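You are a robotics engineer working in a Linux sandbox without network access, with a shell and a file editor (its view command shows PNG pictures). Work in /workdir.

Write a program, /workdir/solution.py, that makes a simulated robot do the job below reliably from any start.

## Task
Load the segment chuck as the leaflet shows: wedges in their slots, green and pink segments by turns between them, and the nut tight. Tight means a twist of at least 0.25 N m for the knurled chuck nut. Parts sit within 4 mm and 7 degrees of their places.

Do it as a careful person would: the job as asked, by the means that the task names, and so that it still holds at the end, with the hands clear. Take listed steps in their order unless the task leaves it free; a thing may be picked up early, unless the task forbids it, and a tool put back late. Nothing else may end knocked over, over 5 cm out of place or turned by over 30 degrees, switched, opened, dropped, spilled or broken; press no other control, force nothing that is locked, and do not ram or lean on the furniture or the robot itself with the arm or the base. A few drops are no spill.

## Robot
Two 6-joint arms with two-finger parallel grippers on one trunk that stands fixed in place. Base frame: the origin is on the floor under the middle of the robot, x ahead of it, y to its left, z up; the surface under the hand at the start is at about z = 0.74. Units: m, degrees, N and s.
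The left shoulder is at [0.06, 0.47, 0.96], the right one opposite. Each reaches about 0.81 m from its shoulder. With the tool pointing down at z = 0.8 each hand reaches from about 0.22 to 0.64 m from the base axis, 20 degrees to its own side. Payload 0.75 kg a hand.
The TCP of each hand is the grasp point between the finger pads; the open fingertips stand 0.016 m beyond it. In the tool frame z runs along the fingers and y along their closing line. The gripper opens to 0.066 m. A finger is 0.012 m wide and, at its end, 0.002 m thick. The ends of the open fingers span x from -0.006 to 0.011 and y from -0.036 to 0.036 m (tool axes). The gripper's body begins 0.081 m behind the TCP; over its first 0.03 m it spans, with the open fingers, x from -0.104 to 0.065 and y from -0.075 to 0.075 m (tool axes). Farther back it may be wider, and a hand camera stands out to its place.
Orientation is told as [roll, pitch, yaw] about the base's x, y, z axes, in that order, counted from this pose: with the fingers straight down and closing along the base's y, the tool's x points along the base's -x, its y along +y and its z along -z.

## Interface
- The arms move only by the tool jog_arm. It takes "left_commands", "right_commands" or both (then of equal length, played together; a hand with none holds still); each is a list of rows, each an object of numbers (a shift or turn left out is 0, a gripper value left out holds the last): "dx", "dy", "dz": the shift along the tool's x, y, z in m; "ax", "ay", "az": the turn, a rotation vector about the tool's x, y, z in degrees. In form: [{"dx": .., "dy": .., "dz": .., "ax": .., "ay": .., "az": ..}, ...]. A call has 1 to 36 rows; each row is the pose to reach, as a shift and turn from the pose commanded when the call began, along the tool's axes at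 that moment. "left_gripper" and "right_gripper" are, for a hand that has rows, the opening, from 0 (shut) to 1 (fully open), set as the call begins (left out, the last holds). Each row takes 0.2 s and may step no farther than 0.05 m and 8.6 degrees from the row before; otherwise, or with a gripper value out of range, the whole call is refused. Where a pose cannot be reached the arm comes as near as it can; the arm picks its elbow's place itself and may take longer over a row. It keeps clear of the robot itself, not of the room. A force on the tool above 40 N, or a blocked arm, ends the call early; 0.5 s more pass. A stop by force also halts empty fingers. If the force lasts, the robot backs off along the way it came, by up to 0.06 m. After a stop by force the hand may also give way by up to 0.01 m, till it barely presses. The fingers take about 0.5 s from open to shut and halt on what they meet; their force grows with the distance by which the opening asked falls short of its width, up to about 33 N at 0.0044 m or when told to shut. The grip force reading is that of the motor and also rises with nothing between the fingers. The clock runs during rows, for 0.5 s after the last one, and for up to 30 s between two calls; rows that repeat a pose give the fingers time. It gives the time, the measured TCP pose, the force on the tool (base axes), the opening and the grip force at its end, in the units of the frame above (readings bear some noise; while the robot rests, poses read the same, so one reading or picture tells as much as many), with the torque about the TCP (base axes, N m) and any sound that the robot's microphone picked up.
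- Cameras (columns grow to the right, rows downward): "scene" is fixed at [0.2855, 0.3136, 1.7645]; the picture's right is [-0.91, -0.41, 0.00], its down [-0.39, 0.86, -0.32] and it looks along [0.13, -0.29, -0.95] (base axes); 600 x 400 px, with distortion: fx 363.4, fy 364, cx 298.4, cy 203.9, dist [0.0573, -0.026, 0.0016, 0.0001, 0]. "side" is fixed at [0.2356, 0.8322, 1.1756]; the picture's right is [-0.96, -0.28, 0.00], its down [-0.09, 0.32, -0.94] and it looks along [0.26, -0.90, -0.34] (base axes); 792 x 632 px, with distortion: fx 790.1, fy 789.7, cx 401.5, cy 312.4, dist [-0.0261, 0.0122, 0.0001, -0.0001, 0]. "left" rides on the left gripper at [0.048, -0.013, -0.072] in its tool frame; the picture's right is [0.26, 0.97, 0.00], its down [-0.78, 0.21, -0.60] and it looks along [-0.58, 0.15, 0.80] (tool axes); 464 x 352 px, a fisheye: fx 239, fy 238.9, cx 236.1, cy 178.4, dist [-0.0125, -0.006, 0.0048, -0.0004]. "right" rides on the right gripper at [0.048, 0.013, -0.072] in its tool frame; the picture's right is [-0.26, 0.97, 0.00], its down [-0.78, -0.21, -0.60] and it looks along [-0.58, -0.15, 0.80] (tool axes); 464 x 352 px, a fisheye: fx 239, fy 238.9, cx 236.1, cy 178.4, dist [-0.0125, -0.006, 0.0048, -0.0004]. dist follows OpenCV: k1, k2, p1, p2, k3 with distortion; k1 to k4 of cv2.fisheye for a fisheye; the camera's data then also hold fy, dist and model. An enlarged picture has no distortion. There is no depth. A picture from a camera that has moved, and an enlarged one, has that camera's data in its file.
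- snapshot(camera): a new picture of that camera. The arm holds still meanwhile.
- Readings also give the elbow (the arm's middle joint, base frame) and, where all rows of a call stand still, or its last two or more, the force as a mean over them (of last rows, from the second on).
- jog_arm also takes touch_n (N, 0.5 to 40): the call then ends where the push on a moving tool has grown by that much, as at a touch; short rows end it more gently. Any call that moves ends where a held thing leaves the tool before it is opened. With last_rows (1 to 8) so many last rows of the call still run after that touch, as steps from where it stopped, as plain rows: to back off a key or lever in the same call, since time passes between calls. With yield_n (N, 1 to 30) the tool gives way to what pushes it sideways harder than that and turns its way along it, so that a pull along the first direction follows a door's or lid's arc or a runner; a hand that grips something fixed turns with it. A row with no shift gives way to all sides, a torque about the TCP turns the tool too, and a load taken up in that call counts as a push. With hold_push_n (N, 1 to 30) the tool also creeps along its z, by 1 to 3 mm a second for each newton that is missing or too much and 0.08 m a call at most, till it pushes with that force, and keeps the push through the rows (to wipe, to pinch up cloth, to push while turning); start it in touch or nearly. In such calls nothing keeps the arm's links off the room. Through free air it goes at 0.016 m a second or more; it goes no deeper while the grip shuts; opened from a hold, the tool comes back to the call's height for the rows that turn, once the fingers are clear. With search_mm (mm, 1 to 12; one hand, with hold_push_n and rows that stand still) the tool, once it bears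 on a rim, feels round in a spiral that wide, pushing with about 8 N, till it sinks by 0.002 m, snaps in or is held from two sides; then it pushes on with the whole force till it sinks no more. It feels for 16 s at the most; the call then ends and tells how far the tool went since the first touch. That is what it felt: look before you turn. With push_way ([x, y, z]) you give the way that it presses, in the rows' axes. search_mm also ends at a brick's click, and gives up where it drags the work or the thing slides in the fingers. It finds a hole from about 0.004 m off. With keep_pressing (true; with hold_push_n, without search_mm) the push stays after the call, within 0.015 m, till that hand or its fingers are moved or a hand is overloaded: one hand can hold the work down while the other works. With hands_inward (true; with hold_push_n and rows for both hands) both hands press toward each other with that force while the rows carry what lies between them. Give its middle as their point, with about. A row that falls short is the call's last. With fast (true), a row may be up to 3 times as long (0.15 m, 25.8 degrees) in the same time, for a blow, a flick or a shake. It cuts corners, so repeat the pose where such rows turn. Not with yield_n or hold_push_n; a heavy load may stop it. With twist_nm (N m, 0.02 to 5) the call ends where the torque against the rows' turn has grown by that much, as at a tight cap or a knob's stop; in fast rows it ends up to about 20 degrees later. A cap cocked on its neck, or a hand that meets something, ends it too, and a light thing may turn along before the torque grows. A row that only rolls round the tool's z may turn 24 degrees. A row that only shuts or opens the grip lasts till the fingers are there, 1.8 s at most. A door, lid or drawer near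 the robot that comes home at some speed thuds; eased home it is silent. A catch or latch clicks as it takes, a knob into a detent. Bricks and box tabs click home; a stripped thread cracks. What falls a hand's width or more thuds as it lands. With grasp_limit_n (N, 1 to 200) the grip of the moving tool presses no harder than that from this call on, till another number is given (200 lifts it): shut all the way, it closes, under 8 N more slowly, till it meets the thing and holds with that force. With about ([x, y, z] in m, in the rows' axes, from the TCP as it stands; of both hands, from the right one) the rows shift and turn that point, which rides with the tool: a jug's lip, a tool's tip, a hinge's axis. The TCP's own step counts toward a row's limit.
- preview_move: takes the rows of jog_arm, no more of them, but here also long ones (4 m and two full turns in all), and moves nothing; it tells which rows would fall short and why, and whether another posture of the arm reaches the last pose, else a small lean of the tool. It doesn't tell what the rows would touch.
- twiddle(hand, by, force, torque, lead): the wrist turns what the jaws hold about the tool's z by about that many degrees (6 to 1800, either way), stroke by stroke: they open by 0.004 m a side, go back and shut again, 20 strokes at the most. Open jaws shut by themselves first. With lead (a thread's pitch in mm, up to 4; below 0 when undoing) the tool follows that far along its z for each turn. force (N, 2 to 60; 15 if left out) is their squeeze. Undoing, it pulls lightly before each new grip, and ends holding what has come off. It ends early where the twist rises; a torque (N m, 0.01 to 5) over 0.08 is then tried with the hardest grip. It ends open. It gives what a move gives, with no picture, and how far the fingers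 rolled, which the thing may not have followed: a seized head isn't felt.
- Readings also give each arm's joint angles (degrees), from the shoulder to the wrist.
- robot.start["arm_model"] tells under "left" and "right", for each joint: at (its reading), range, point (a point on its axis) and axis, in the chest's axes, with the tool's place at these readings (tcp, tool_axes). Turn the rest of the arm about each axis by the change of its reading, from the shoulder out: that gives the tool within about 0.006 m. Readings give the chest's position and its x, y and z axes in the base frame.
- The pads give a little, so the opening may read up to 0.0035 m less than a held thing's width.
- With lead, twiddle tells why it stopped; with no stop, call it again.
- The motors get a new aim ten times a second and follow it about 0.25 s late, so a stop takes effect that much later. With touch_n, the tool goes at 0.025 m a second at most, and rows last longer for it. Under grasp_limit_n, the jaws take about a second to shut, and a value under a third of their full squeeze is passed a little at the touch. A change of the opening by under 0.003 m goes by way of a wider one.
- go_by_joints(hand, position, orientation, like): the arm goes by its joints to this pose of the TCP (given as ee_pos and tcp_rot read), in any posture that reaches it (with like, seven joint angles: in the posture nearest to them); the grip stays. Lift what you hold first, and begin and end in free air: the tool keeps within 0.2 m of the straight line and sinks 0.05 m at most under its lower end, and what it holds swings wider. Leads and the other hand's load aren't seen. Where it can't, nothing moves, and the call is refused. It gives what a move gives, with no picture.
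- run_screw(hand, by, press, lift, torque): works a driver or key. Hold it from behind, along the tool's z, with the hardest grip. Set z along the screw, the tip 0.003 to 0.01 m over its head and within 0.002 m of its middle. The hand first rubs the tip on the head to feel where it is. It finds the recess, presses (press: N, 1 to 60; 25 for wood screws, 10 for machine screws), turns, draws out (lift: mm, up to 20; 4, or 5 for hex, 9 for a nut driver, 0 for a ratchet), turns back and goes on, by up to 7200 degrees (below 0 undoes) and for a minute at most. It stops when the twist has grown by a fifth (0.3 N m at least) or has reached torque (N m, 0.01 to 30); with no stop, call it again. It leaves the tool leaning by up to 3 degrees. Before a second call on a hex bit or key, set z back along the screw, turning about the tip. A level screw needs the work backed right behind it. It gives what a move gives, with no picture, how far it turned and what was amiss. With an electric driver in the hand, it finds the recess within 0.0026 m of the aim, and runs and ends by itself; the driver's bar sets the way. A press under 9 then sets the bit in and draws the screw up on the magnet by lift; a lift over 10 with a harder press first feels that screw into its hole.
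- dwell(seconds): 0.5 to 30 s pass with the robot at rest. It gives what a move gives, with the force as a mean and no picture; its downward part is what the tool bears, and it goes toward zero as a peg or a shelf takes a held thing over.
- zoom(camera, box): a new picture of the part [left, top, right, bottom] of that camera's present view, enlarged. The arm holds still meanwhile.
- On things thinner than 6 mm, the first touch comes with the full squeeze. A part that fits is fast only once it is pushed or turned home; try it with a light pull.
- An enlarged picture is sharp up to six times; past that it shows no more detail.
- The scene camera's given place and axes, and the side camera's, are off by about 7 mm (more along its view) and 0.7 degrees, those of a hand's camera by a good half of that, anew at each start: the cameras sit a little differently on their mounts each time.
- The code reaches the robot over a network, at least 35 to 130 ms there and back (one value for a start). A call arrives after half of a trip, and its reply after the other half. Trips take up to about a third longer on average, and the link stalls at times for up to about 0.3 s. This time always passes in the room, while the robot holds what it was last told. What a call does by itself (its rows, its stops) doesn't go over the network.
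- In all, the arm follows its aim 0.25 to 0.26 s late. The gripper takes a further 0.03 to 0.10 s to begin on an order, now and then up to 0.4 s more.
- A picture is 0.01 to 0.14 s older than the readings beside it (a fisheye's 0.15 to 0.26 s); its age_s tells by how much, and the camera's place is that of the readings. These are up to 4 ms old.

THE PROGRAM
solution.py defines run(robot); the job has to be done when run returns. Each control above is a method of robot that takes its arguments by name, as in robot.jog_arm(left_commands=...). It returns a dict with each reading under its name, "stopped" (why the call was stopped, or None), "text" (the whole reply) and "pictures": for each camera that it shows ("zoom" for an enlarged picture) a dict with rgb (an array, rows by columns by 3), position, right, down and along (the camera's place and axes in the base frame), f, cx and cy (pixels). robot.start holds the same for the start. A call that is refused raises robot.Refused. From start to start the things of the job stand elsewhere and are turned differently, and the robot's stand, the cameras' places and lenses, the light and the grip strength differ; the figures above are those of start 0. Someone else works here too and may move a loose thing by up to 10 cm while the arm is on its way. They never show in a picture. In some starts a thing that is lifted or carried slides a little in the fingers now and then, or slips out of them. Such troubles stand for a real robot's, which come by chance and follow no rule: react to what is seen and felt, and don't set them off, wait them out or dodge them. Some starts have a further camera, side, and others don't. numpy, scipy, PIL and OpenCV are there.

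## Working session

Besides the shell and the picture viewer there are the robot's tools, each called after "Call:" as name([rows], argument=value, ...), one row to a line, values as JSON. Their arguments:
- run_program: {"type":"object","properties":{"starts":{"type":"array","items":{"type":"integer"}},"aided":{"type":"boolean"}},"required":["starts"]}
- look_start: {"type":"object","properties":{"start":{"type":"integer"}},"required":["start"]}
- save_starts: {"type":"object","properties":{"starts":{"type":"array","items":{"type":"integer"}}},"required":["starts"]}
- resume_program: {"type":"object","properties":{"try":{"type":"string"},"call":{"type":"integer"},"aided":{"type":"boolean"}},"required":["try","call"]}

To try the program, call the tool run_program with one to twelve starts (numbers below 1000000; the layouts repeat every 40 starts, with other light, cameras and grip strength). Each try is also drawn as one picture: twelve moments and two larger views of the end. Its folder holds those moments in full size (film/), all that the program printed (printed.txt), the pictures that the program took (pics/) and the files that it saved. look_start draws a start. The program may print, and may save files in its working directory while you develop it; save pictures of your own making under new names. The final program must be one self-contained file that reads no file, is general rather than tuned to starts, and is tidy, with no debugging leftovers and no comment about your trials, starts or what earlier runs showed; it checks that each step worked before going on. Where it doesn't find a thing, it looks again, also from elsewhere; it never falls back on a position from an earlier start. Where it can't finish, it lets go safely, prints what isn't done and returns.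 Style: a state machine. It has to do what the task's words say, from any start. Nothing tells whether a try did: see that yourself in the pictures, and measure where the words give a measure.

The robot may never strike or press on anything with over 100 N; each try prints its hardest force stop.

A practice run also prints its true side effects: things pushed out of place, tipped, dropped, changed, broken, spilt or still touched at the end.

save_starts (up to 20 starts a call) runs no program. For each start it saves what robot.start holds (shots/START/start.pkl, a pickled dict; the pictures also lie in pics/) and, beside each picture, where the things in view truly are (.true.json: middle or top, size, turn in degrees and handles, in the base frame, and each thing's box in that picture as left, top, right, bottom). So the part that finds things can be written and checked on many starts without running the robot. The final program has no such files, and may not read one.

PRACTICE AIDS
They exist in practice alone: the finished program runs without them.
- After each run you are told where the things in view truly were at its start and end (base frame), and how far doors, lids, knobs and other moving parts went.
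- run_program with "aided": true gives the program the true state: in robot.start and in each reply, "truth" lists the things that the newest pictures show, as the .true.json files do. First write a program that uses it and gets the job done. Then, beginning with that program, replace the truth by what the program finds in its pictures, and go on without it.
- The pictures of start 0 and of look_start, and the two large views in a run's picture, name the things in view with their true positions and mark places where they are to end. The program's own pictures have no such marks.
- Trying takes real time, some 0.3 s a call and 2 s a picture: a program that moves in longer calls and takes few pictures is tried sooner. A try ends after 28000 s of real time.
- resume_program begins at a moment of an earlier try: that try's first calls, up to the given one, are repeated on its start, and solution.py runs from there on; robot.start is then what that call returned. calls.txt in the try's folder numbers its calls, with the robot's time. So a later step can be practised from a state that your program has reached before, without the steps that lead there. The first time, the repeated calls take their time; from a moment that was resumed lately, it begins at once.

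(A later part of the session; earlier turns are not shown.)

```bash
cd /workdir && cat src/c_view.py src/d_kin.py src/e_arm.py
```

```text
# ---------------------------------------------------------------- pictures and pose fitting

class View:
    """One picture, its lens, the camera's pose as told, and the bodies that ride with the camera."""

    def __init__(self, picture, riders=()):
        self.riders = list(riders)
        self.rgb = np.ascontiguousarray(picture["rgb"])
        self.focus = np.array([picture["f"], picture.get("fy", picture["f"])])
        self.centre = np.array([picture["cx"], picture["cy"]])
        self.model = picture.get("model")
        self.k = picture.get("dist")
        self.size = np.array(self.rgb.shape[1::-1])
        u, _, vt = np.linalg.svd(np.array([picture["right"], picture["down"], picture["along"]]).T)
        self.told = pose(picture["position"], u @ vt)
        self.tones = cv2.GaussianBlur(np.sqrt(self.rgb.astype(np.float32) + 8), (0, 0), 0.6)

    def project(self, X):
        k = self.k
        if self.model == "fisheye":
            radius = norm(X[..., :2]) + 1e-12
            angle = np.arctan2(radius, X[..., 2])
            a2 = np.minimum(angle * angle, 2.5)
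            x = X[..., :2] * (angle * (1 + a2 * (k[0] + a2 * (k[1] + a2 * (k[2] + a2 * k[3])))) / radius)[..., None]
        else:
            x = X[..., :2] / np.maximum(X[..., 2:], 1e-3)
            if self.model:
                a, b = x[..., 0], x[..., 1]
                r2 = np.minimum(a * a + b * b, 1.5)
                x = x * (1 + r2 * (k[0] + r2 * (k[1] + r2 * k[4])))[..., None] + np.stack(
                    [2 * k[2] * a * b + k[3] * (r2 + 2 * a * a), k[2] * (r2 + 2 * b * b) + 2 * k[3] * a * b], -1)
        return x * self.focus + self.centre

    def rays(self, pixels):
        """Unit directions, in the camera's frame, of what these pixels show."""
        x = (pixels - self.centre) / self.focus
        for _ in range(6):
            if self.model == "fisheye":
                angle = norm(x)[..., None] + 1e-9
                rays = np.concatenate([x * np.sin(angle) / angle, np.cos(angle)], -1)
            else:
                rays = unit(np.concatenate([x, np.ones_like(x[..., :1])], -1))
            x = x + (pixels - self.project(rays)) / self.focus
        return rays

    def on_plane(self, camera, pixels, z):
        rays = self.rays(pixels) @ camera[:3, :3].T
        return camera[:3, 3] + rays * ((z - camera[2, 3]) / np.minimum(rays[..., 2:], -1e-3))

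    def shows(self, pixels, border=3):
        inside = ((pixels > border) & (pixels < self.size - 1 - border)).all(-1)
        if self.model == "fisheye":
            inside &= norm((pixels - self.centre) / self.focus) < 0.98
        return inside

    def edge_candidates(self, pixels, normals, reach):
        """Offsets along each normal, and strengths, of the strongest edges near each pixel."""
        offsets = np.arange(-reach - 1, reach + 1.1, 0.5)
        line = pixels[:, None] + offsets[None, :, None] * normals[:, None]
        aside = (normals[:, ::-1] * (-1, 1))[:, None]
        profile = sum(sample(self.tones, line + aside * n, cv2.INTER_CUBIC) for n in (-1.2, 0, 1.2)) / 3
        slope = norm(profile[:, 2:] - profile[:, :-2])
        before, here, after = slope[:, :-2], slope[:, 1:-1], slope[:, 2:]
        strength = np.where((here > before) & (here >= after), here, 0)
        place = offsets[2:-2] + 0.25 * (before - after) / np.minimum(before - 2 * here + after, -1e-6)
        best = np.argsort(-strength, 1)[:, :4]
        strength = np.take_along_axis(strength, best, 1)
        return np.where(strength > 0, np.take_along_axis(place, best, 1), 0), strength


def sample(image, pixels, method=cv2.INTER_LINEAR):
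    """Values of an image at a grid (rows, columns, 2) of pixels."""
    return cv2.remap(image, pixels.astype(np.float32), None, method, borderMode=cv2.BORDER_REPLICATE)


def unhidden(points, eye, bodies, own=None):
    """Which of these points (base frame) no body hides from the eye."""
    free = np.ones(len(points), bool)
    sight = unit(points - eye)
    for other in bodies:
        test = free & (norm(np.cross(sight, other.middle - eye)) < other.shape.radius + 2 * MM)
        if test.any():
            back = inverse(other.T)
            margin = -0.3 * MM if other is own else 1.2 * MM if other.kind == "finger" else 0.2 * MM
            free[test] = ~other.shape.hides(apply(back, points[test]), apply(back, eye), margin)
    return free


def visible_edges(view, camera, body, bodies):
    points, along, out = body.shape.facing_edges(apply(inverse(body.T), camera[:3, 3]))
    keep = view.shows(view.project(apply(inverse(camera) @ body.T, points)))
    others = [b for b in bodies if b is not body and not (b.kind == body.kind == "finger")]
    others += [b.at(camera @ b.T) for b in view.riders]
    keep[keep] = unhidden(apply(body.T, points[keep]), camera[:3, 3], [body] + others, body)
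    return points[keep], along[keep], out[keep]


def image_normals(view, X, along):
    pixels = view.project(X)
    return pixels, unit(view.project(X + along * 1e-4) - pixels)[:, ::-1] * (1, -1)


Fit = namedtuple("Fit", "camera bodies support counts covariance")
STEP_DOWN = (7, 5, 3.5, 2.5, 2.5)
EDGE_FLOOR, EDGE_FULL = 0.12, 0.8


def fit_edges(view, camera, camera_spread, bodies, spreads, blockers=(), reaches=STEP_DOWN, anchors=None):
    """Moves the camera and the bodies until their edges lie on the picture's.

    A spread is a matrix whose columns are the steps (see nudged) that count as one standard deviation
    from the anchor; the anchors are the camera's pose and the bodies' poses, the given ones by default.
    """
    anchors = anchors or [camera] + [b.T for b in bodies]
    spreads = [camera_spread] + list(spreads)
    poses = [camera] + [b.T for b in bodies]
    ends = np.cumsum([0] + [s.shape[1] for s in spreads])
    blocks = [slice(a, b) for a, b in zip(ends, ends[1:])]
    x = np.concatenate([np.linalg.pinv(s) @ difference(a, T) for s, a, T in zip(spreads, anchors, poses)])
    for turn, reach in enumerate(reaches):
        placed = [b.at(T) for b, T in zip(bodies, poses[1:])]
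        if turn in (0, len(reaches) - 2):
            edges = [visible_edges(view, poses[0], b, placed + list(blockers)) for b in placed]
        matches = {}
        for i, (points, along, _) in enumerate(edges):
            if len(points):
                T = inverse(poses[0]) @ poses[i + 1]
                pixels, normals = image_normals(view, apply(T, points), along @ T[:3, :3].T)
                matches[i] = (points, pixels, normals, *view.edge_candidates(pixels, normals, reach))
        support, counts = np.zeros(len(bodies)), np.zeros(len(bodies))
        for width in np.array([0.5, 0.4, 0.3]) * reach:
            H, g = np.eye(len(x)), -x.copy()
            for i, (points, pixels, normals, offsets, strength) in matches.items():
                T = inverse(poses[0]) @ poses[i + 1]
                X = apply(T, points)
                now = view.project(X)
                slope = np.stack([((view.project(X + e * 1e-5) - now) * normals).sum(1) for e in np.eye(3)], 1) / 1e-5
                miss = offsets - ((now - pixels) * normals).sum(1)[:, None]
                trust = np.clip((strength - EDGE_FLOOR) / (EDGE_FULL - EDGE_FLOOR), 0, 1)
                trust *= 0.5 + 0.5 * strength / (strength.max(1, keepdims=True) + 1e-9)
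                weight = trust * np.exp(-0.5 * (miss / width) ** 2)
                support[i], counts[i] = np.sqrt(weight.max(1)).mean(), len(points)
                weight /= weight.sum(1, keepdims=True) + 0.15
                weight /= 4 * (0.3 + (0.4 * width) ** 2 + (0.2 * MM * norm(slope)[:, None]) ** 2)
                local = slope @ T[:3, :3]
                J = np.zeros((len(points), len(x)))
                J[:, blocks[0]] = -np.c_[slope, np.cross(X, slope)] @ spreads[0]
                J[:, blocks[i + 1]] = np.c_[local, np.cross(points, local)] @ spreads[i + 1]
                H += J.T @ (J * weight.sum(1)[:, None])
                g += J.T @ (weight * miss).sum(1)
            step = np.linalg.solve(H, g)
            x += step
            poses = [nudged(T, s @ step[block]) for T, s, block in zip(poses, spreads, blocks)]
    covariance = camera_spread @ np.linalg.inv(H)[blocks[0], blocks[0]] @ camera_spread.T
    return Fit(poses[0], [b.at(T) for b, T in zip(bodies, poses[1:])], support, counts, covariance)


def spread(shift, turn, about=(0, 0, 0), axes=np.eye(3)):
    """A spread of so much shift and so much turn (a number or one for each axis) about a point."""
    S = np.kron(np.eye(2), axes) * np.r_[np.broadcast_to(shift, 3), np.broadcast_to(turn, 3)]
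    S[:3, 3:] = np.cross(about, S[3:, 3:].T).T
    return S[:, abs(S).sum(0) > 0]


FIXED = np.zeros((6, 0))


def search_shift(view, camera, bodies, blockers, shifts, blur, count=1):
    """The camera's poses, of those shifted by the given steps, at which the most edges agree."""
    points, along = [], []
    for body in bodies:
        p, t, _ = visible_edges(view, camera, body, list(bodies) + list(blockers))
        points.append(apply(inverse(camera) @ body.T, p))
        along.append(t @ (camera[:3, :3].T @ body.T[:3, :3]).T)
    points, along = np.concatenate(points), np.concatenate(along)
    if len(points) < 10:
        return [camera]
    stride = 1 + len(points) // 350
    points, along = points[::stride], along[::stride]
    normals = image_normals(view, points, along)[1]
    gx, gy = (cv2.Sobel(view.tones, -1, *d, scale=1 / 8) for d in ((1, 0), (0, 1)))
    field = np.dstack([(gx * gx - gy * gy).sum(2), (2 * gx * gy).sum(2)])
    field /= (norm(field) + 0.05)[..., None]
    field = cv2.GaussianBlur(field, (0, 0), blur)
    wanted = np.c_[normals[:, 0] ** 2 - normals[:, 1] ** 2, 2 * normals[:, 0] * normals[:, 1]]
    pixels = view.project(points[None] - (shifts @ camera[:3, :3])[:, None])
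    scores = ((sample(field, pixels) * wanted).sum(2) * view.shows(pixels)).sum(1)
    found = []
    for _ in range(count):
        best = shifts[scores.argmax()]
        found.append(shifted(camera, best))
        scores[norm(shifts - best) < 0.3 * norm(shifts).max()] = -np.inf
    return found


def grid(half_widths, steps):
    axes = [np.arange(-round(w / s), round(w / s) + 1) * s
            for w, s in zip(np.broadcast_to(half_widths, 3), np.broadcast_to(steps, 3))]
    return np.array(list(itertools.product(*axes)))


def find_mount(view, mount, gap):
    """The hand camera's true pose in the tool frame, from the outline of the fingers."""
    fingers = finger_bodies(np.eye(4), gap)
    shifts = grid(np.array([13, 13, 22]) * MM, np.array([1, 1, 2]) * MM) @ mount[:3, :3].T
    room = spread((3 * MM, 3 * MM, 5 * MM), 0.2 * DEG)
    fits = [fit_edges(view, start, room, fingers, [FIXED] * 2, reaches=(5, 4, 3, 2.5, 2.5),
                      anchors=[mount] + [finger.T for finger in fingers])
            for start in search_shift(view, mount, fingers, [], shifts, 1.5, 5)]
    return max(fits, key=lambda fit: fit.support.sum())


# ---------------------------------------------------------------- kinematics

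class Chain:
    """An arm's six joints. Angles are in radians, signed so that both arms share one formula."""

    def __init__(self, model, chest):
        self.signs = np.where([1, 0, 0, 1, 0, 1], np.sign(model["axis"][0][2]), 1)
        points = np.array(model["point"]) + chest
        self.shoulder = points[1]
        upper = points[3] - points[1]
        self.upper = norm(upper)
        forward = np.cross(model["axis"][1], UP)
        self.bend = np.arctan2(upper @ forward, upper[2]) - model["at"][1] * DEG
        self.fore = norm(points[5] - points[3])
        self.hand = norm(np.array(model["tcp"]) + chest - points[5])
        self.limits = np.sort(np.delete(model["range"], 2, 0) * self.signs[:, None], 1) * DEG

    def forward(self, q, with_axes=False):
        y = np.array([0.0, 1.0, 0.0])
        base = rot(UP * q[0])
        elbow = self.shoulder + base @ rot(y * (q[1] + self.bend)) @ UP * self.upper
        fore = base @ rot(y * (q[1] + q[2]))
        wrist = elbow + fore[:, 2] * self.fore
        rolled = fore @ rot(UP * q[3])
        R = rolled @ rot(y * q[4]) @ rot(UP * q[5])
        T = pose(wrist + R[:, 2] * self.hand, R)
        if not with_axes:
            return T
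        axes = np.array([UP, base[:, 1], base[:, 1], fore[:, 2], rolled[:, 1], R[:, 2]])
        return T, axes, np.array([self.shoulder, self.shoulder, elbow, wrist, wrist, wrist])

    def jacobian(self, q):
        """The tool's step (see nudged) for each joint's turn."""
        T, axes, points = self.forward(q, True)
        return np.r_[T[:3, :3].T @ np.cross(axes, T[:3, 3] - points).T, T[:3, :3].T @ axes.T]

    def solve(self, T):
        """Joint angles for tool poses (..., 4, 4), elbow up, and the stretch that is left at the elbow (m)."""
        arm = T[..., :3, 3] - self.hand * T[..., :3, 2] - self.shoulder
        q0 = np.arctan2(arm[..., 1], arm[..., 0])
        length = norm(arm)
        slack = self.upper + self.fore - length
        length = np.minimum(length, self.upper + self.fore - 1e-5)
        slope = np.arctan2(norm(arm[..., :2]), arm[..., 2])
        square = self.upper ** 2 - self.fore ** 2
        upper = slope - np.arccos(np.clip((length ** 2 + square) / (2 * length * self.upper), -1, 1))
        fore = slope + np.arccos(np.clip((length ** 2 - square) / (2 * length * self.fore), -1, 1))
        out = heading(q0)
        c, s = np.cos(fore)[..., None], np.sin(fore)[..., None]
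        W = np.stack([c * out - s * UP, heading(q0 + np.pi / 2), s * out + c * UP], -2) @ T[..., :3, :3]
        q = np.stack([q0, upper - self.bend, fore - upper + self.bend, np.arctan2(W[..., 1, 2], W[..., 0, 2]),
                      np.arccos(np.clip(W[..., 2, 2], -1, 1)), np.arctan2(W[..., 2, 1], -W[..., 2, 0])], -1)
        return q, slack


# ---------------------------------------------------------------- arms

class Trouble(Exception):
    """A step did not go as it should."""


OPEN = 0.066
PLAY = np.array([0.19, 0.64, 0.30, 0.05, 0.05, 0.18]) * DEG   # half the lead that friction takes up
PLAY_PER_REACH = np.array([0, 0.53, 0, 0, 0, 0]) * DEG         # for each metre beyond the first half
PLAY_PER_WEIGHT = np.array([0.03, 0.09, 0, 0, 0, 0]) * DEG     # for each newton that is carried
WEIGHT = {"wedge": 2.2, "green": 2.6, "pink": 2.6, "plate": 2.1, "collar": 0.1, "nut": 1.5}
TOUCH = 3.8                                                    # an empty hand that reads more, upward, bears on something
MOST_SAG = 2.5 * DEG
JOINT_MARGINS = (3, 2.5, 3, 3, 3, 5)                           # degrees that a plan keeps from each joint's ends
LEAST_TURN = np.array([0.04, 0.05, 0.05, 0, 0, 0.1]) * DEG     # a joint with less to do is left at rest
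SCATTER = 0.12 * DEG                                           # of where a joint comes to rest
STIFFNESS = np.array([80.0, 260.0, 220.0, 75.0, 140.0, 30.0])  # N m a radian
STEADY_ERRORS = np.r_[np.full(6, 2.2 * DEG), 12 * MM, 12 * MM, 2 * MM]
POSTURE_ERRORS = np.r_[np.full(3, 1.6 * MM), np.full(3, 0.5 * DEG)]
SLOW, FAST = 0.018, 0.04                                       # the longest steps of a row
EASE_IN, EASE_OUT = (0.2, 0.5, 0.8), (0.06, 0.12, 0.25, 0.45, 0.7)
STAND = (0.205, 0.85)                                          # x and z below which the robot's stand is in the way
HAND_CORNERS = np.array([(x, side * y, z) for side in (-1, 1) for x, y, z in
                         ((0, 35, 16), (25, 79, -75), (-25, 79, -75), (71, 30, -66), (-115, 28, -98))]) * MM
ROW_KEYS = ("dx", "dy", "dz", "ax", "ay", "az")


def eased(length):
    """Shares of a way, one a row, that would take so many rows at full speed."""
    for count in itertools.count(1):
        speeds = np.minimum(np.r_[EASE_IN, np.ones(count)][:count], np.r_[EASE_OUT, np.ones(count)][count - 1::-1])
        if speeds.sum() >= length:
            return np.cumsum(speeds) / speeds.sum()


class Arm:
    """One arm: it learns from its camera how far its readings are off, and leads each joint by its friction."""

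    def __init__(self, robot, side):
        self.robot, self.side = robot, side
        self.chain = Chain(robot.start["arm_model"][side], robot.start["chest position"])
        self.errors = np.zeros(15)       # joint offsets, shift of the base, step of the tool in this posture
        self.doubt = np.diag(np.r_[STEADY_ERRORS, POSTURE_ERRORS] ** 2)
        self.load = None                 # the held body, in the tool frame
        self.hold = None                 # its pose as it was gripped, or after it last slid
        self.glimpse = None              # its pose as the last picture alone showed it
        self.q = None
        self.read(robot.start)
        self.command = self.q
        self.sag = np.zeros(6)           # the command's lead at which friction bears nothing
        self.sag_doubt = np.full(6, DEG ** 2)
        self.way = np.zeros(6)           # how each joint was last driven
        self.parked = False
        self.shut = False
        self.mount, self.mount_support = None, -1.0
        self.fit_mount(View(robot.start["pictures"][side]))

    def read(self, reply):
        R = Rotation.from_euler("xyz", reply[self.side + "_tcp_rot"], degrees=True).as_matrix() * (-1, 1, -1)
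        q = self.chain.solve(pose(reply[self.side + "_ee_pos"], R))[0]
        if self.q is not None:
            keep = np.r_[np.ones(9), np.full(6, np.exp(-norm(q - self.q) / (50 * DEG)))]
            self.errors *= keep
            self.doubt *= np.outer(keep, keep)
            self.doubt[9:, 9:] += np.diag(POSTURE_ERRORS ** 2) * (1 - keep[-1] ** 2)
        self.q, self.gap, self.force = q, reply[self.side + "_finger_gap"], np.array(reply[self.side + "_force"])
        self.twist = -R[:, 2] @ reply[self.side + "_moment"]

    def carry(self, body, contact):
        """Takes a body as held; the fingers have brought its contact point midway between them."""
        T = inverse(self.tool) @ body.T
        self.load = body.at(shifted(T, -Y * apply(T, contact)[1]))
        self.hold, self.glimpse = self.load.T, None

    @property
    def weight(self):
        return WEIGHT[self.load.kind] if self.load else 0.0

    @property
    def play(self):
        reach = norm((self.tool[:3, 3] - self.chain.shoulder)[:2])
        return PLAY + PLAY_PER_REACH * (reach - 0.5) + PLAY_PER_WEIGHT * self.weight

    @property
    def bears(self):
        return self.force[2] > TOUCH - self.weight

    def true_pose(self, q):
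        return shifted(nudged(self.chain.forward(q + self.errors[:6]), self.errors[9:]), self.errors[6:9])

    @property
    def tool(self):
        return self.true_pose(self.q)

    @property
    def camera(self):
        return self.tool @ self.mount

    def solve(self, tools):
        """Joint readings at which the tool truly has these poses, and the stretch that is left."""
        q, slack = self.chain.solve(shifted(tools, -self.errors[6:9]) @ inverse(nudged(pose(), self.errors[9:])))
        return q - self.errors[:6], slack

    def strain(self, tools):
        """How near these poses are to the arm's limits or its stand: small is easy, infinite is beyond them."""
        q, slack = self.solve(tools)
        room = np.minimum(q - self.chain.limits[:, 0], self.chain.limits[:, 1] - q) / DEG
        room = np.minimum((room - JOINT_MARGINS).min(-1), q[..., 4] / DEG - 12)
        corners = tools[..., (0, 2), :3] @ HAND_CORNERS.T + (tools[..., (0, 2), 3] - STAND)[..., None]
        room = np.minimum(room, corners.max(-2).min(-1) / (2 * MM))
        return np.where((room > 0) & (slack > 4 * MM), 6 * np.exp(-abs(room) / 4) + 0.05 / abs(slack), np.inf)

    # -- what the camera teaches

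    def camera_slopes(self):
        R, p = self.mount[:3, :3], self.mount[:3, 3]
        to_camera = np.block([[R.T, R.T @ np.cross(np.eye(3), p).T], [np.zeros((3, 3)), R.T]])
        return to_camera @ np.c_[self.chain.jacobian(self.q + self.errors[:6]),
                                 np.r_[self.tool[:3, :3].T, np.zeros((3, 3))], np.eye(6)]

    def camera_spread(self):
        slopes = self.camera_slopes()
        return np.linalg.cholesky(slopes @ self.doubt @ slopes.T)

    def learn(self, fit):
        slopes = self.camera_slopes()
        before = slopes @ self.doubt @ slopes.T
        gain = self.doubt @ slopes.T @ np.linalg.inv(before)
        self.doubt -= gain @ (before - fit.covariance) @ gain.T
        self.doubt[9:, 9:] += np.diag((0.4 * POSTURE_ERRORS) ** 2)
        for _ in range(2):
            self.errors += gain @ difference(self.camera, fit.camera)

    def fit_mount(self, view):
        fit = find_mount(view, inverse(self.chain.forward(self.q)) @ view.told, self.gap)
        if fit.support.min() > self.mount_support:
            self.mount, self.mount_support = fit.camera, fit.support.min()

    def picture(self):
        view = View(self.robot.snapshot(camera=self.side)["pictures"][self.side])
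        if self.mount_support < 0.85 and not self.load:
            self.fit_mount(view)
        view.riders = finger_bodies(inverse(self.mount), self.gap)
        return view

    # -- moving

    def send(self, commands, gap=None):
        """Runs the motors through these joint angles; a gap is set as they start."""
        fingers = {} if gap is None else {self.side + "_gripper": float(np.clip(gap / OPEN, 0, 1))}
        self.shut = self.shut if gap is None else gap == 0
        while len(commands):
            start = self.chain.forward(self.command)
            steps = [np.zeros(6)]
            while len(commands) and len(steps) <= 36 and norm(steps[-1][3:]) < 140 * DEG:
                jump = difference(start, self.chain.forward(commands[0])) - steps[-1]
                share = 1 / max(1, np.ceil(norm(jump[:3]) / 0.049), np.ceil(norm(jump[3:]) / (8.4 * DEG)))
                self.command = self.command + (commands[0] - self.command) * share
                steps.append(difference(start, self.chain.forward(self.command)).round(9))
                commands = commands[1:] if share == 1 else commands
            rows = [dict(zip(ROW_KEYS, map(float, np.r_[step[:3], step[3:] / DEG]))) for step in steps[1:]]
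            reply = self.robot.jog_arm(**{self.side + "_commands": rows}, **fingers)
            self.read(reply)
            fingers = {}
            if reply["stopped"] or "out of reach" in reply["text"]:
                self.forget_command()
            if reply["stopped"]:
                raise Trouble(f"the {self.side} arm {reply['stopped']}")

    def forget_command(self):
        """For when the robot has set the motors' aim by itself."""
        self.command, self.way = self.q + self.sag, np.zeros(6)
        self.sag_doubt[:] = DEG ** 2

    def follow(self, path, gap=None, lead=0):
        """Moves the joints through these readings, each led by its friction in the way that it turns."""
        commands, last, play = [], self.q, self.play
        self.way = np.zeros(6)
        for q in path:
            turns = abs(q - last) > LEAST_TURN
            self.way = np.where(turns, np.sign(q - last), self.way)
            last = np.where(turns, q, last)
            commands.append(np.clip(q + self.sag + play * self.way + lead, *self.chain.limits.T))
        self.sag_doubt += (0.04 * DEG) ** 2 + (0.03 * norm(path[-1] - self.q)) ** 2
        self.parked = False
        self.send(commands, gap)

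    def hang_free(self):
        """Learns the sag from where the joints came to rest, with nothing but friction holding them back."""
        lead, play = self.command - self.q, self.play
        gain = abs(self.way) * self.sag_doubt / (self.sag_doubt + SCATTER ** 2)
        self.sag += gain * (lead - play * self.way - self.sag)
        self.sag = np.clip(self.sag, lead - play - 2 * SCATTER, lead + play + 2 * SCATTER)
        self.sag_doubt *= 1 - gain
        astray = np.where(abs(self.sag) > MOST_SAG, self.sag, 0)
        self.command, self.sag = self.command - astray, self.sag - astray

    def relax(self):
        """Takes the push off the tool without moving it."""
        self.send(np.linspace(self.command, self.q + self.sag, 4)[1:])

    def within_reach(self, T):
        """The pose, drawn toward the shoulder as far as it is too distant."""
        inward = unit((self.chain.shoulder - T[:3, 3]) * (1, 1, 0))
        for _ in range(4):
            T = shifted(T, inward * max(0, 4 * MM - self.solve(T)[1]))
        return T

    def line(self, start, goal, stride):
        """Joint readings along a straight line, easing in and out."""
        a, b = (self.solve(self.within_reach(T))[0] for T in (start, goal))
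        samples = [self.true_pose(q) for q in np.linspace(a, b, 7)]
        turn = sum(norm(difference(A, B)[3:]) for A, B in zip(samples, samples[1:]))
        way = goal[:3, 3] - start[:3, 3]
        poses = [pose(start[:3, 3] + way * share, self.true_pose(a + (b - a) * share)[:3, :3])
                 for share in eased(max(norm(way) / stride, turn / (7 * DEG)))]
        return [self.solve(self.within_reach(T))[0] for T in poses]

    def path(self, goals, stride):
        return [q for start, goal in zip([self.tool, *goals], goals) for q in self.line(start, goal, stride)]

    def move(self, *goals, stride=SLOW, gap=None):
        """Goes through free air by way of these poses."""
        self.follow(self.path(goals, stride), gap)
        self.hang_free()

    def miss(self, goal, point=(0, 0, 0)):
        """How far the tool's point is from its goal; heights count by half and a degree counts as a millimetre."""
        shift = (apply(goal, point) - apply(self.tool, point)) * (1, 1, 0.5)
        return max(norm(shift), norm(difference(self.tool, goal)[3:]) / DEG * MM)

    def settle(self, goal, tolerance, point=(0, 0, 0), tries=2):
        for _ in range(tries):
            if self.miss(goal, point) > tolerance:
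                self.move(goal)

    def sink(self, goal, enough=1.5 * MM):
        """Goes down to a pose, unless it comes to bear on something before; gives the height that is left."""
        aim = goal
        for _ in range(3):
            self.follow(self.path([aim], SLOW))
            left = (self.tool - goal)[2, 3]
            if self.bears:
                break
            self.hang_free()
            if left < enough:
                break
            aim = shifted(goal, -UP * left / 2)
        return left

    def grip(self, gap):
        self.send([self.command], gap)
        self.sag_doubt += (0.5 * DEG) ** 2

    def roll(self, angle, step, twist=None):
        """Turns the last joint alone; tells whether the given twist has stopped it."""
        rows = [{"az": float(angle * share / DEG)} for share in eased(abs(angle) / step)]
        reply = self.robot.jog_arm(**{self.side + "_commands": rows}, **({"twist_nm": twist} if twist else {}))
        self.read(reply)
        self.command = self.command + np.eye(6)[5] * angle
        if reply["stopped"]:
            self.forget_command()
            if "torque grew" not in reply["stopped"]:
                raise Trouble(f"the {self.side} arm {reply['stopped']}")
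        return bool(reply["stopped"])
```

```bash
cd /workdir && cat src/f_bench.py src/g_look.py; cat dev/hooks.py
```

```text
# ---------------------------------------------------------------- the bench and the hand on it

ORDER = ["wedge"] * 6 + ["green"] * 3 + ["pink"] * 3 + ["plate", "collar", "nut"]
ROUND = ("plate", "collar", "nut")
WEDGE_TOP = FLOOR + HEIGHT["wedge"]
HUB_TOP = WEDGE_TOP + HEIGHT["plate"]
COLLAR_TOP = HUB_TOP + HEIGHT["collar"]
LEVELS = {"plate": WEDGE_TOP, "collar": HUB_TOP, "nut": COLLAR_TOP}
SIDES = {"wedge": [(-0.13, 1, 0), (1, 0, 0)], "green": [(-1, 0, 0), (1, 0, 0), (-0.41, 1, 0)]}
SIDES["pink"] = SIDES["green"]          # the faces, besides its foot, that a part may come to lie on

# A place has a pose in the chuck's frame and a way in. The part's foot is first held at the height "hover",
# then lowered to "gate", both at the radial offset "aside" where it has more room, and only there brought over
# its place. On its way down from there it passes ledges on which it may catch.
Place = namedtuple("Place", "pose aside hover gate ledges")


def round_pose(radius, angle):
    return pose(heading(angle) * radius + UP * FLOOR, rot(UP * angle))


PLACES = {("slot", k): Place(round_pose(0.0643, k * 60 * DEG), -0.004, 0.047, 0.0325, [STAR_TOP]) for k in range(6)}
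PLACES.update({("pocket", k): Place(round_pose(0.0784, (k + 0.5) * 60 * DEG), 0.004, 0.056, 0.042,
                                    [RIM_TOP - MM, STAR_TOP]) for k in range(6)})
PLACES.update({(kind, 0): Place(pose(UP * z), 0.0, 0.110, 0.099, [STUD_TOP - MM]) for kind, z in LEVELS.items()})


def turns_with(down, kind):
    """The ways that a part may be turned with this direction of its own pointing down."""
    tilt = Rotation.align_vectors([-UP], [down])[0].as_matrix()
    alike = kind in ROUND and abs(down[2]) > 0.99
    return [rot(UP * yaw) @ tilt for yaw in ([0] if alike else np.arange(0, 360, 12) * DEG)]


def resting(kind, level=0.0):
    """The part's axes, and the height of its middle, for each way that it may lie on a level surface."""
    shape = SHAPES[kind]
    corners = np.r_[shape.corners, np.zeros((1, 3))]
    return [(R, level + ((shape.middle - corners) @ R[2]).max())
            for down in [-UP, *SIDES.get(kind, [])] for R in turns_with(unit(np.array(down)), kind)]


class Bench:
    """What is known of the table and of the things on it."""

    def __init__(self):
        self.chuck = None
        self.leaflet = None
        self.edge = None      # x of the table's near edge
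        self.loose = []
        self.seated = {}
        self.lane = []        # the chuck along the way that it is to be slid
        self.mishaps = []     # tool poses at which something has gone wrong

    def bodies(self, without=None):
        return [body for body in [self.chuck, *self.seated.values(), *self.loose] if body and body is not without]

    def obstacles(self, without=None):
        return self.bodies(without) + [self.leaflet] * bool(self.leaflet)

    def missing(self):
        return Counter(ORDER) - Counter(body.kind for body in self.bodies())

    def stands_free(self, part):
        """Whether a part stands upright on the table."""
        beside = not self.chuck or norm((part.middle - self.chuck.middle)[:2]) > CHUCK_RADIUS + 0.005
        return beside and part.T[2, 2] > np.cos(8 * DEG) and part.T[2, 3] < TABLE_Z + 0.008

    def add(self, part):
        place = self.chuck and self.place_of(part)
        if place:
            self.seated[place] = part
        else:
            self.loose.append(part)

    def move_chuck(self, T):
        """Puts the chuck, and what it holds, at a pose, unless it is about there."""
        if not self.chuck:
            self.chuck = Body("chuck", T)
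        step = difference(self.chuck.T, T)
        if norm(step[:3]) > 2.5 * MM or norm(step[3:]) > 2 * DEG:
            motion = T @ inverse(self.chuck.T)
            for body in [self.chuck, *self.seated.values()]:
                body.T = motion @ body.T

    def place_pose(self, place):
        """The pose of a part in its place; a segment's is midway between the wedges as they lie."""
        T = self.chuck.T @ PLACES[place].pose
        beside = [self.seated.get(("slot", (place[1] + n) % 6)) for n in (0, 1)]
        if place[0] == "pocket" and all(beside):
            offsets = [difference(self.place_pose(("slot", (place[1] + n) % 6)), wedge.T)
                       for n, wedge in enumerate(beside)]
            T = T @ pose((0, np.mean([step[1] + 0.012 * step[5] for step in offsets]), 0))
        return T

    def place_of(self, part):
        """The place that a part sits in, if any."""
        places = [place for place, body in self.seated.items() if body is part] or self.free_places(part.kind)
        for place in places:
            step = difference(self.chuck.T @ PLACES[place].pose @ pose(part.shape.middle),
                              part.T @ pose(part.shape.middle))
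            if part.kind == "nut":
                step[2] -= np.clip(step[2], 0, STUD_TOP - COLLAR_TOP)
            tilt = np.arccos(min(part.T[2, 2], 1)) if part.kind in ROUND else norm(step[3:])
            if norm(step[:3]) < 3.5 * MM and tilt < 5 * DEG:
                return place
        return None

    def next_kind(self):
        missing = list(ORDER)
        for body in self.seated.values():
            missing.remove(body.kind)
        return missing[0] if missing else None

    def free_places(self, kind):
        if kind in ROUND:
            return [(kind, 0)]
        if kind == "wedge":
            return [("slot", k) for k in range(6) if ("slot", k) not in self.seated]
        taken = [(k, body.kind) for (name, k), body in self.seated.items() if name == "pocket"]
        return [("pocket", k) for k in range(6) if ("pocket", k) not in self.seated
                and all(((k - other) % 2 == 0) == (kind == colour) for other, colour in taken)]

    def shyness(self, tools):
        """A cost for tool poses that are like those at which something has gone wrong."""
        return sum(5 * np.exp(-norm(tools[:, :3, 3] - T[:3, 3]) / 0.02 - norm(tools[:, :3, 2] - T[:3, 2]) / 0.25)
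                   for T in self.mishaps)

    def room(self, points, without=None):
        """Each point's distance from the nearest thing or edge of the table."""
        gaps = [body.distance(points) for body in self.obstacles(without) + self.lane]
        return np.min(gaps + [points[:, 0] - self.edge], 0)


def box_points(x, y, z):
    """Points on the lower face and the sides of a box in the tool frame."""
    axes = [np.linspace(a, b, int((b - a) / 0.013) + 2) for a, b in (x, y, z)]
    points = np.array(list(itertools.product(*axes)))
    return points[np.isin(points[:, 0], x) | np.isin(points[:, 1], y) | (points[:, 2] == z[1])]


HAND_BODY = np.concatenate([box_points((-0.025, 0.025), (-0.079, 0.079), (-0.100, -0.075)),
                            box_points((-0.040, 0.024), (-0.033, 0.033), (-0.190, -0.110)),
                            box_points((-0.115, -0.045), (-0.028, 0.028), (-0.120, -0.098)),
                            box_points((0.040, 0.071), (-0.030, 0.030), (-0.090, -0.066))])


def finger_points(side):
    outlines = [finger_outline(side, rise * MM) for rise in (0, 3, 6, 10, 15, 21, 28, 36, 44, 52, 60)]
    middles = [(outline + np.roll(outline, 1, 0)) / 2 for outline in outlines]
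    root = box_points((-0.030, 0.031), (0.004, 0.036), (-0.070, -0.044)) * (1, side, 1)
    return np.concatenate(outlines + middles + [root])


FINGER_POINTS = {side: finger_points(side) for side in (-1, 1)}


def hand_points(gap):
    return np.concatenate([FINGER_POINTS[side] + (0, side * gap / 2, 0) for side in (-1, 1)] + [HAND_BODY])


def clearance(tools, points, obstacles, enough=0.04):
    """For each tool pose, how far these points of the tool stay from the obstacles, and from the table."""
    placed = np.einsum("nij,pj->npi", tools[:, :3, :3], points) + tools[:, None, :3, 3]
    gaps = np.full(placed.shape[:2], enough)
    for body in obstacles:
        near = norm(placed - body.middle) < body.shape.radius + enough
        near &= placed[..., 2] < apply(body.T, body.shape.corners)[:, 2].max() + enough
        if near.any():
            gaps[near] = np.minimum(gaps[near], body.distance(placed[near]))
    return gaps.min(1), placed[..., 2].min(1) - TABLE_Z


# ---------------------------------------------------------------- looking with a hand's camera

SEEN = 0.45        # the share of a body's edges that must be found for it to count as seen
SURE = 0.58        # the same for a part whose seat is being checked
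SMALL = ("wedge", "collar", "nut")
CLOSE_IN, WIDE_IN = (3.5, 3, 2.5, 2.5), (9, 7, 5, 3.5, 2.5, 2.5)
LOOSE_SPREAD = spread((4 * MM, 4 * MM, 0.3 * MM), (0.3 * DEG, 0.3 * DEG, 5 * DEG))
SEATED_SPREAD = spread((0.5 * MM, 0.5 * MM, 0.2 * MM), (0.2 * DEG, 0.2 * DEG, 0.7 * DEG))
LET_GO_SPREAD = spread((1.5 * MM, 1.5 * MM, 1.0 * MM), (DEG, DEG, 2 * DEG))
NUT_SPREAD = spread((0.3 * MM, 0.3 * MM, 1.5 * MM), (0.3 * DEG, 0.3 * DEG, 0))
SLIDE_COSTS = np.r_[np.array([0.002, 0.01, 0.002]) / MM, np.array([0.006, 0.002, 0.006]) / DEG]


def total(fit):
    return fit.support @ fit.counts


def measure_load(arm, bench, view):
    """Finds how the held part sits in the fingers, and gives the share of its edges that was found.

    A picture tells a small part's tilt less well than the grip did, so that tilt is kept until the part slides.
    """
    back = inverse(arm.mount)
    others = [body.at(inverse(arm.camera) @ body.T) for body in bench.bodies()]
    last = arm.hold if arm.glimpse is None else arm.glimpse
    pad = apply(inverse(last), PAD)

    def fit_from(T, reaches):
        return fit_edges(view, pose(), FIXED, [arm.load.at(T)], [spread(1.5 * MM, 3 * DEG, pad)], others, reaches)

    def merit(fit):
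        """Between the pads a part may slide and swivel, but hardly move across them."""
        step = difference(pose(PAD), arm.mount @ fit.bodies[0].T @ inverse(last) @ pose(PAD))
        return fit.support[0] - norm(step * SLIDE_COSTS)

    best = max((fit_from(back @ last, reaches) for reaches in (CLOSE_IN, WIDE_IN)), key=merit)
    if best.support[0] < 0.78:
        fits = []
        for angle in np.array([0, -7, 7, -15, 15, -25, 25]) * DEG:
            T = back @ pose(PAD, rot(Y * angle)) @ pose(-PAD) @ last
            shifts = grid((0.012, 0.002, 0.016), 0.002) @ back[:3, :3].T
            start = inverse(search_shift(view, pose(), [arm.load.at(T)], others, shifts, 2.0)[0]) @ T
            fits.append(fit_from(start, STEP_DOWN))
        best = max([best] + [fit for fit in fits if merit(fit) > merit(best) + 0.07], key=merit)
    if best.support[0] > SEEN:
        seen = arm.mount @ best.bodies[0].T
        slid = max(norm(apply(seen, pad) - PAD) / MM, norm(difference(last, seen)[3:]) / (1.3 * DEG))
        if slid > (4 if arm.glimpse is None else 1.3):
            arm.hold = seen @ inverse(last) @ arm.hold
        arm.glimpse = seen
        if arm.load.kind in SMALL:
            room = spread(0.8 * MM, np.array([0.8, 0.35, 1.0]) * DEG, pad, arm.hold[:3, :3].T)
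            seen = arm.mount @ fit_edges(view, pose(), FIXED, best.bodies, [room], others, CLOSE_IN,
                                         [pose(), back @ arm.hold]).bodies[0].T
        arm.load = arm.load.at(seen)
    return best.support[0]


def leeway(bench, body, focus):
    """The spread of a body's pose."""
    if body is bench.chuck:
        return FIXED
    if body in bench.loose:
        return LOOSE_SPREAD if bench.stands_free(body) else spread(1.5 * MM, 1.5 * DEG, body.shape.middle)
    return NUT_SPREAD if body.kind == "nut" else LET_GO_SPREAD if body is focus else SEATED_SPREAD


def look(arm, bench, focus=None, view=None):
    """Learns from one picture where the hand and the focus truly are; tells whether they showed as expected."""
    view = view or arm.picture()
    if arm.load:
        if measure_load(arm, bench, view) < SEEN:
            return False
        view.riders.append(arm.load.at(inverse(arm.mount) @ arm.load.T))
    camera, room = arm.camera, arm.camera_spread()
    bodies = [body for body in bench.bodies() if body is focus or norm(body.middle - camera[:3, 3]) < 0.4
              and view.shows(view.project(apply(inverse(camera) @ body.T, body.shape.corners)), 0).any()]
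    if not bodies:
        return False
    spreads = [leeway(bench, body, focus) for body in bodies]
    distance = norm((focus or bodies[0]).middle - camera[:3, 3])
    width = 3 * norm(room[:2] + distance * np.array([room[4], -room[3]])).max() + (7 if focus in bench.loose else 3) * MM
    shifts = grid((width, width, 0), width / 10) @ camera[:3, :3].T
    anchors = [camera] + [body.T for body in bodies]
    starts = search_shift(view, camera, bodies, [], shifts, 2.0, 1 if width < 0.016 else 3)
    fit = max((fit_edges(view, start, room, bodies, spreads, reaches=WIDE_IN, anchors=anchors)
               for start in [camera] + starts), key=total)
    needed = [SURE if body is focus and body in bench.seated.values() else SEEN for body in bodies]
    seen = (fit.support > needed) & (fit.counts >= 8)
    if fit.counts[seen].sum() < 0.4 * fit.counts.sum() or not seen.any():
        return False
    proof = [body is focus or focus is bench.chuck and body not in bench.loose for body in bodies]
    if focus and fit.counts[seen & proof].sum() <= 0.5 * fit.counts[proof].sum():
        return False
    arm.learn(fit)
    for body, found, good, count in zip(bodies, fit.bodies, seen, fit.counts):
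        if good and body is not bench.chuck and (body is focus or count >= 40 and body not in bench.loose):
            body.T = found.T
    return True




# ======== development hooks
import sys, pickle, time, os, traceback, io
np.set_printoptions(linewidth=200, suppress=True, precision=2)
_KIND={'chuck body':'chuck','brass wedge':'wedge','coarse grinding segment':'green','fine grinding segment':'pink','clamp plate':'plate','thrust collar':'collar','knurled chuck nut':'nut'}
_LOG=[];_S=dict(t=0,n=0,calls=0,pic=0,lastpic={})
def _things(r):
    T=r.get('truth');return T['things'] if isinstance(T,dict) else T
class _Robot:
    def __init__(s,r): s._r=r;s.start=r.start;s.Refused=r.Refused;_LOG.append(('start',{},r.start))
    def __getattr__(s,n):
        f=getattr(s._r,n)
        def g(**k):
            r=f(**k);_S['calls']+=1;_S['t']=r.get('t',_S['t']);_S['last']=r
            if r.get('pictures'): _S['lastpic']=r
            _LOG.append((n,k,{a:b for a,b in r.items() if a!='pictures'}))
            if r.get('stopped') or 'sound' in r or 'heard' in r.get('text',''): print('  !! call',_S['calls'],r.get('stopped'),[l for l in r['text'].split('\n') if 'sound' in l or 'heard' in l])
            return r
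        return g
def _overlay(view,camera,bodies,k=1.5):
    im=cv2.resize((255*(view.rgb/255.)**.7).astype(np.uint8),None,fx=k,fy=k,interpolation=cv2.INTER_CUBIC)
    for b in bodies:
        P=visible_edges(view,camera,b,list(bodies))[0]
        if len(P):
            for p in view.project(apply(inverse(camera)@b.T,P)): cv2.circle(im,tuple(int(round(x)) for x in ((p+.5)*k-.5)),1,(255,0,255),-1)
    return im
def _u(d): return np.r_[d[:3]/MM,d[3:]/DEG].round(1)
_look=look;_fit=fit_edges;_learn=Arm.learn;_ml=measure_load;_pic=Arm.picture
def _learn2(a,fit):
    _S['fit']=fit;_S['d']=difference(a.camera,fit.camera);_learn(a,fit)
Arm.learn=_learn2
def _pic2(a):
    v=_pic(a);_S['view']=v;return v
Arm.picture=_pic2
def measure_load(a,b,v):
    T=a.load.T;h=a.hold;s=_ml(a,b,v);_S['load']=f'load {s:.2f} {_u(difference(T,a.load.T))}'+(' SLID' if h is not a.hold else '');return s
def look(a,b,focus=None,view=None):
    _S.update(fit=None,load='');_S['n']+=1;n=_S['n'];t0=time.process_time()
    before=pickle.dumps(dict(cam=a.camera,room=a.camera_spread(),mount=a.mount,gap=a.gap,load=a.load and (a.load.kind,a.load.T),bodies=[(x.kind,x.T,x in b.loose,x is focus) for x in b.bodies()]))
    try: r=_look(a,b,focus,view)
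    finally:
        v=_S['view'];f=_S['fit'];os.makedirs('looks',exist_ok=True)
        pickle.dump((pickle.loads(before),_S['lastpic']),open(f'looks/{n:03d}.pkl','wb'))
        v.riders=v.riders[:2]
        cv2.imwrite(f'looks/{n:03d}.jpg',_overlay(v,a.camera,b.bodies()+([a.load.at(a.tool@a.load.T)] if a.load else []))[...,::-1])
        print(f'  look {n} c{_S["calls"]} {a.side[0]}',_S['load'],'NOFIT' if f is None else f'cam {_u(_S["d"])} '+' '.join(f'{x.kind[:2]}{s:.2f}/{c:.0f}' for x,s,c in zip(f.bodies,f.support,f.counts) if c>25),f'{time.process_time()-t0:.1f}s')
    return r
_follow=Arm.follow
def _follow2(a,path,*x,**k):
    q0=a.q;_follow(a,path,*x,**k)
    e=a.tool[:3,3]-a.true_pose(path[-1])[:3,3]
    print(f'    mv c{_S["calls"]} {len(path)}r to {(a.tool[:3,3]/MM-(0,0,740)).round(1)} err {(e/MM).round(1)} dq {((path[-1]-q0)/DEG).round(1)} eq {((a.q-path[-1])/DEG).round(2)} F {_S["last"][a.side+"_force"]} g {a.gap/MM:.1f}'+(f' foot {((a.tool@a.load.T)[2,3]-.74)/MM:.1f}' if a.load else ''))
Arm.follow=_follow2
def _wrap(name):
    f=getattr(Job,name)
    def g(s):
        print(f'== {name} t={_S["t"]} c{_S["calls"]}',(s.pick.arm.side,s.pick.part.kind,s.pick.part.T[:2,3],s.pick.place,'lean',round(np.arccos(np.clip(-(s.pick.part.T@s.pick.tool)[2,2],-1,1))/DEG),'w',s.pick.width,'cost',round(s.pick.cost,1)) if name=='take' else '',flush=True)
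        return f(s)
    setattr(Job,name,g)
for _n in STATES if 'STATES' in globals() else [n for n in 'survey calibrate plan take push drag seat set_down start_nut reach_nut turn_nut tighten recover inspect finish give_up search'.split() if hasattr(Job,n)]: _wrap(_n)
_ph=Job.press_home
def _ph2(s,arm,goal):
    r=_ph(s,arm,goal);print('  home',r,_u(difference(goal,arm.tool@arm.load.T)));return r
Job.press_home=_ph2
def _rel(b):
    T=_things(_S['lastpic']);c=[t for t in T if t['name']=='chuck body']
    if c:
        C=flat_pose(*c[0]['centre'][:2],c[0]['yaw']*DEG)
        print('  truth in chuck',' '.join(f"{_KIND[t['name']][:2]}(r{norm(p[:2])/MM:.0f} a{np.arctan2(p[1],p[0])/DEG:.0f} z{t['foot_top_z'][0]/MM-740:.0f} t{t['tilt']})" for t in T[1:] for p in [apply(inverse(C),t['centre'])] if norm(p[:2])<.11))
_plan=Job.plan
def _plan2(s):
    if s.bench.seated:
        k,b=list(s.bench.seated.items())[-1];print('  seated',k,_u(difference(s.bench.place_pose(k),b.T)))
        if _S['lastpic'].get('truth'): _rel(s.bench)
    return _plan(s)
Job.plan=_plan2
_tv=top_view;_fp=find_parts;_tg=try_guess
def top_view(r):
    v=_tv(r);pickle.dump((dict(rgb=v.rgb,f=v.focus[0],cx=v.centre[0],cy=v.centre[1],position=v.told[:3,3],right=-Y,down=-X,along=-UP),_S['lastpic'].get('truth')),open(f'top_{_S["calls"]:03d}.pkl','wb'));return v
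def _bstate(b):
    bd=lambda x:x and (x.kind,x.T.copy())
    return dict(chuck=bd(b.chuck),leaflet=bd(b.leaflet),edge=b.edge,loose=[bd(x) for x in b.loose],seated={k:bd(x) for k,x in b.seated.items()})
def find_parts(ss,b):
    old=b.bodies();st=_bstate(b);t0=time.process_time();h=_fp(ss,b)
    if len(ss)>1: pickle.dump((st,_S['n'],[s.camera for s in ss]),open(f'find_{_S["calls"]:03d}.pkl','wb'))
    ims=[_overlay(s.view,s.camera,b.bodies(),1.5 if len(ss)>1 else 1) for s in ss];cv2.imwrite(f'find_{_S["calls"]:03d}.jpg',np.hstack(ims)[...,::-1])
    new=[x for x in b.bodies() if x not in old]
    print('  found',len(new),[(x.kind,x.middle.round(3).tolist(),round(np.arccos(np.clip(x.T[2,2],-1,1))/DEG),x in b.loose) for x in new if len(ss)>1],'missing',dict(b.missing()),'hints',[p[:2].round(2).tolist() for p in h],'unsure',_S['job'].unsure,'lost',_S['job'].lost,'chuck',b.chuck and b.chuck.T[:2,3].round(3).tolist(),f'edge {b.edge:.3f} {time.process_time()-t0:.1f}s')
    if len(ss)>1 and _S['lastpic'].get('truth'): print('  truth',[(_KIND[t['name']],t['centre'],t['tilt']) for t in _things(_S['lastpic']) if t['tilt']>3 or any(norm(x.middle-t['centre'])<.02 for x in new)])
    return h
def _end(j):
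    r=j.robot.snapshot(camera='scene')
    if not r.get('truth'): return
    T=_things(r);c=T[0];C=flat_pose(*c['centre'][:2],c['yaw']*DEG);worst=[0,0];bad=[];cols={}
    for t in T[1:]:
        k=_KIND[t['name']];p=apply(inverse(C),t['centre']);a=np.arctan2(p[1],p[0])/DEG;o=30*(k in('green','pink'))
        n=round((a-o)/60);g=heading(np.array((n*60+o)*DEG))*dict(wedge=.064,green=.0775,pink=.0775).get(k,0)+UP*dict(wedge=.031,green=.058,pink=.058,plate=.059,collar=.076,nut=.090)[k]
        d=norm(p-g)/MM;e=np.hypot(t['tilt'],0 if k in ROUND else wrap((t['yaw']-c['yaw']-n*60-o)*DEG)/DEG)
        if d>3.5 or e>6: bad.append(f'{k}:{d:.0f}mm/{e:.0f}')
        else: worst=np.maximum(worst,(d,e))
        if o: cols[n%6]=k[0]
    print('END',''.join(cols.get(n,'-') for n in range(6)),worst.round(1) if len(bad)<15 else '','BAD' if bad else 'ok',*bad[:4])
_roll=Arm.roll
def _roll2(a,angle,*x,**k):
    r=_roll(a,angle,*x,**k);print(f'    roll c{_S["calls"]} {angle/DEG:.0f} q5 {a.q[5]/DEG:.0f} twist {a.twist:.2f} g {a.gap/MM:.1f} F {a.force}',r);return r
Arm.roll=_roll2
def run(robot):
    old=sys.stdout;sys.stdout=open('out.txt','w',buffering=1)
    try:
        _S['job']=j=Job(_Robot(robot));j.run(j.survey);_end(j)
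    except BaseException: print(traceback.format_exc())
    finally:
        sys.stdout=old;pickle.dump(_LOG,open('log.pkl','wb'))
        print(''.join(l[:90].strip()+'; ' for l in open('out.txt') if l[0] not in ' =')[-200:])
def _dump(j,name):
    bd=lambda b:b and (b.kind,b.T)
    d=dict(state=name,arms=[{k:(bd(v) if k=='load' else v) for k,v in vars(a).items() if k not in('robot','chain')} for a in j.arms],
      chuck=bd(j.bench.chuck),leaflet=j.bench.leaflet and j.bench.leaflet.T,edge=j.bench.edge,loose=[bd(b) for b in j.bench.loose],seated={k:bd(b) for k,b in j.bench.seated.items()},
      pick=j.pick and (j.pick.cost,j.arms.index(j.pick.arm),bd(j.pick.part),*j.pick[3:]),rest={k:v for k,v in vars(j).items() if k not in('robot','arms','bench','pick')})
    os.makedirs('states',exist_ok=True);pickle.dump(d,open(f'states/{_S["calls"]}_{name}.pkl','wb'))
def _restore(robot,f):
    d=pickle.load(open(f,'rb'));j=Job.__new__(Job);j.unsure=False;vars(j).update(d['rest']);j.robot=robot;bd=lambda b:b and Body(*b)
    st=pickle.load(open(f.split('/states')[0]+'/log.pkl','rb'))[0][2]
    j.arms=[];robot.start=st
    for v in d['arms']:
        a=Arm.__new__(Arm);vars(a).update(v);a.robot=robot;a.chain=Chain(st['arm_model'][a.side],st['chest position']);a.load=bd(v['load']);j.arms.append(a)
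    b=j.bench=Bench();b.chuck=bd(d['chuck']);b.leaflet=None if d['leaflet'] is None else Body('leaflet',d['leaflet']);b.edge=d['edge']
    b.loose=[bd(x) for x in d['loose']];b.seated={k:bd(x) for k,x in d['seated'].items()}
    p=d['pick'];j.pick=p and Pick(p[0],j.arms[p[1]],min(b.bodies()+[bd(p[2])],key=lambda x:norm((x.T-p[2][1]).ravel())+(x.kind!=p[2][0])),*p[3:])
    _S['calls']=int(f.split('/')[-1].split('_')[0])
    return j,getattr(j,d['state'])
def _wrap2(name):
    f=getattr(Job,name)
    def g(s):
        _dump(s,name)
        if _S['t']>LIMIT: print('TIME LIMIT');return None
        return f(s)
    setattr(Job,name,g)
LIMIT=globals().get('LIMIT',1700)
for _n in [n for n in 'survey plan start_nut recover inspect seat set_down'.split() if hasattr(Job,n)]: _wrap2(_n)
if 'RESUME' in globals():
    def run(robot):
        old=sys.stdout;sys.stdout=open('out.txt','w',buffering=1)
        try:
            j,state=_restore(_Robot(robot),RESUME[min(RESUME,key=lambda t:abs(t-robot.start['t']))]);_S['job']=j;j.run(state);_end(j)
        except BaseException: print(traceback.format_exc())
        finally:
            sys.stdout=old;pickle.dump(_LOG,open('log.pkl','wb'))
            print(''.join(l for l in open('out.txt') if l[0] not in ' =')[-600:])
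```

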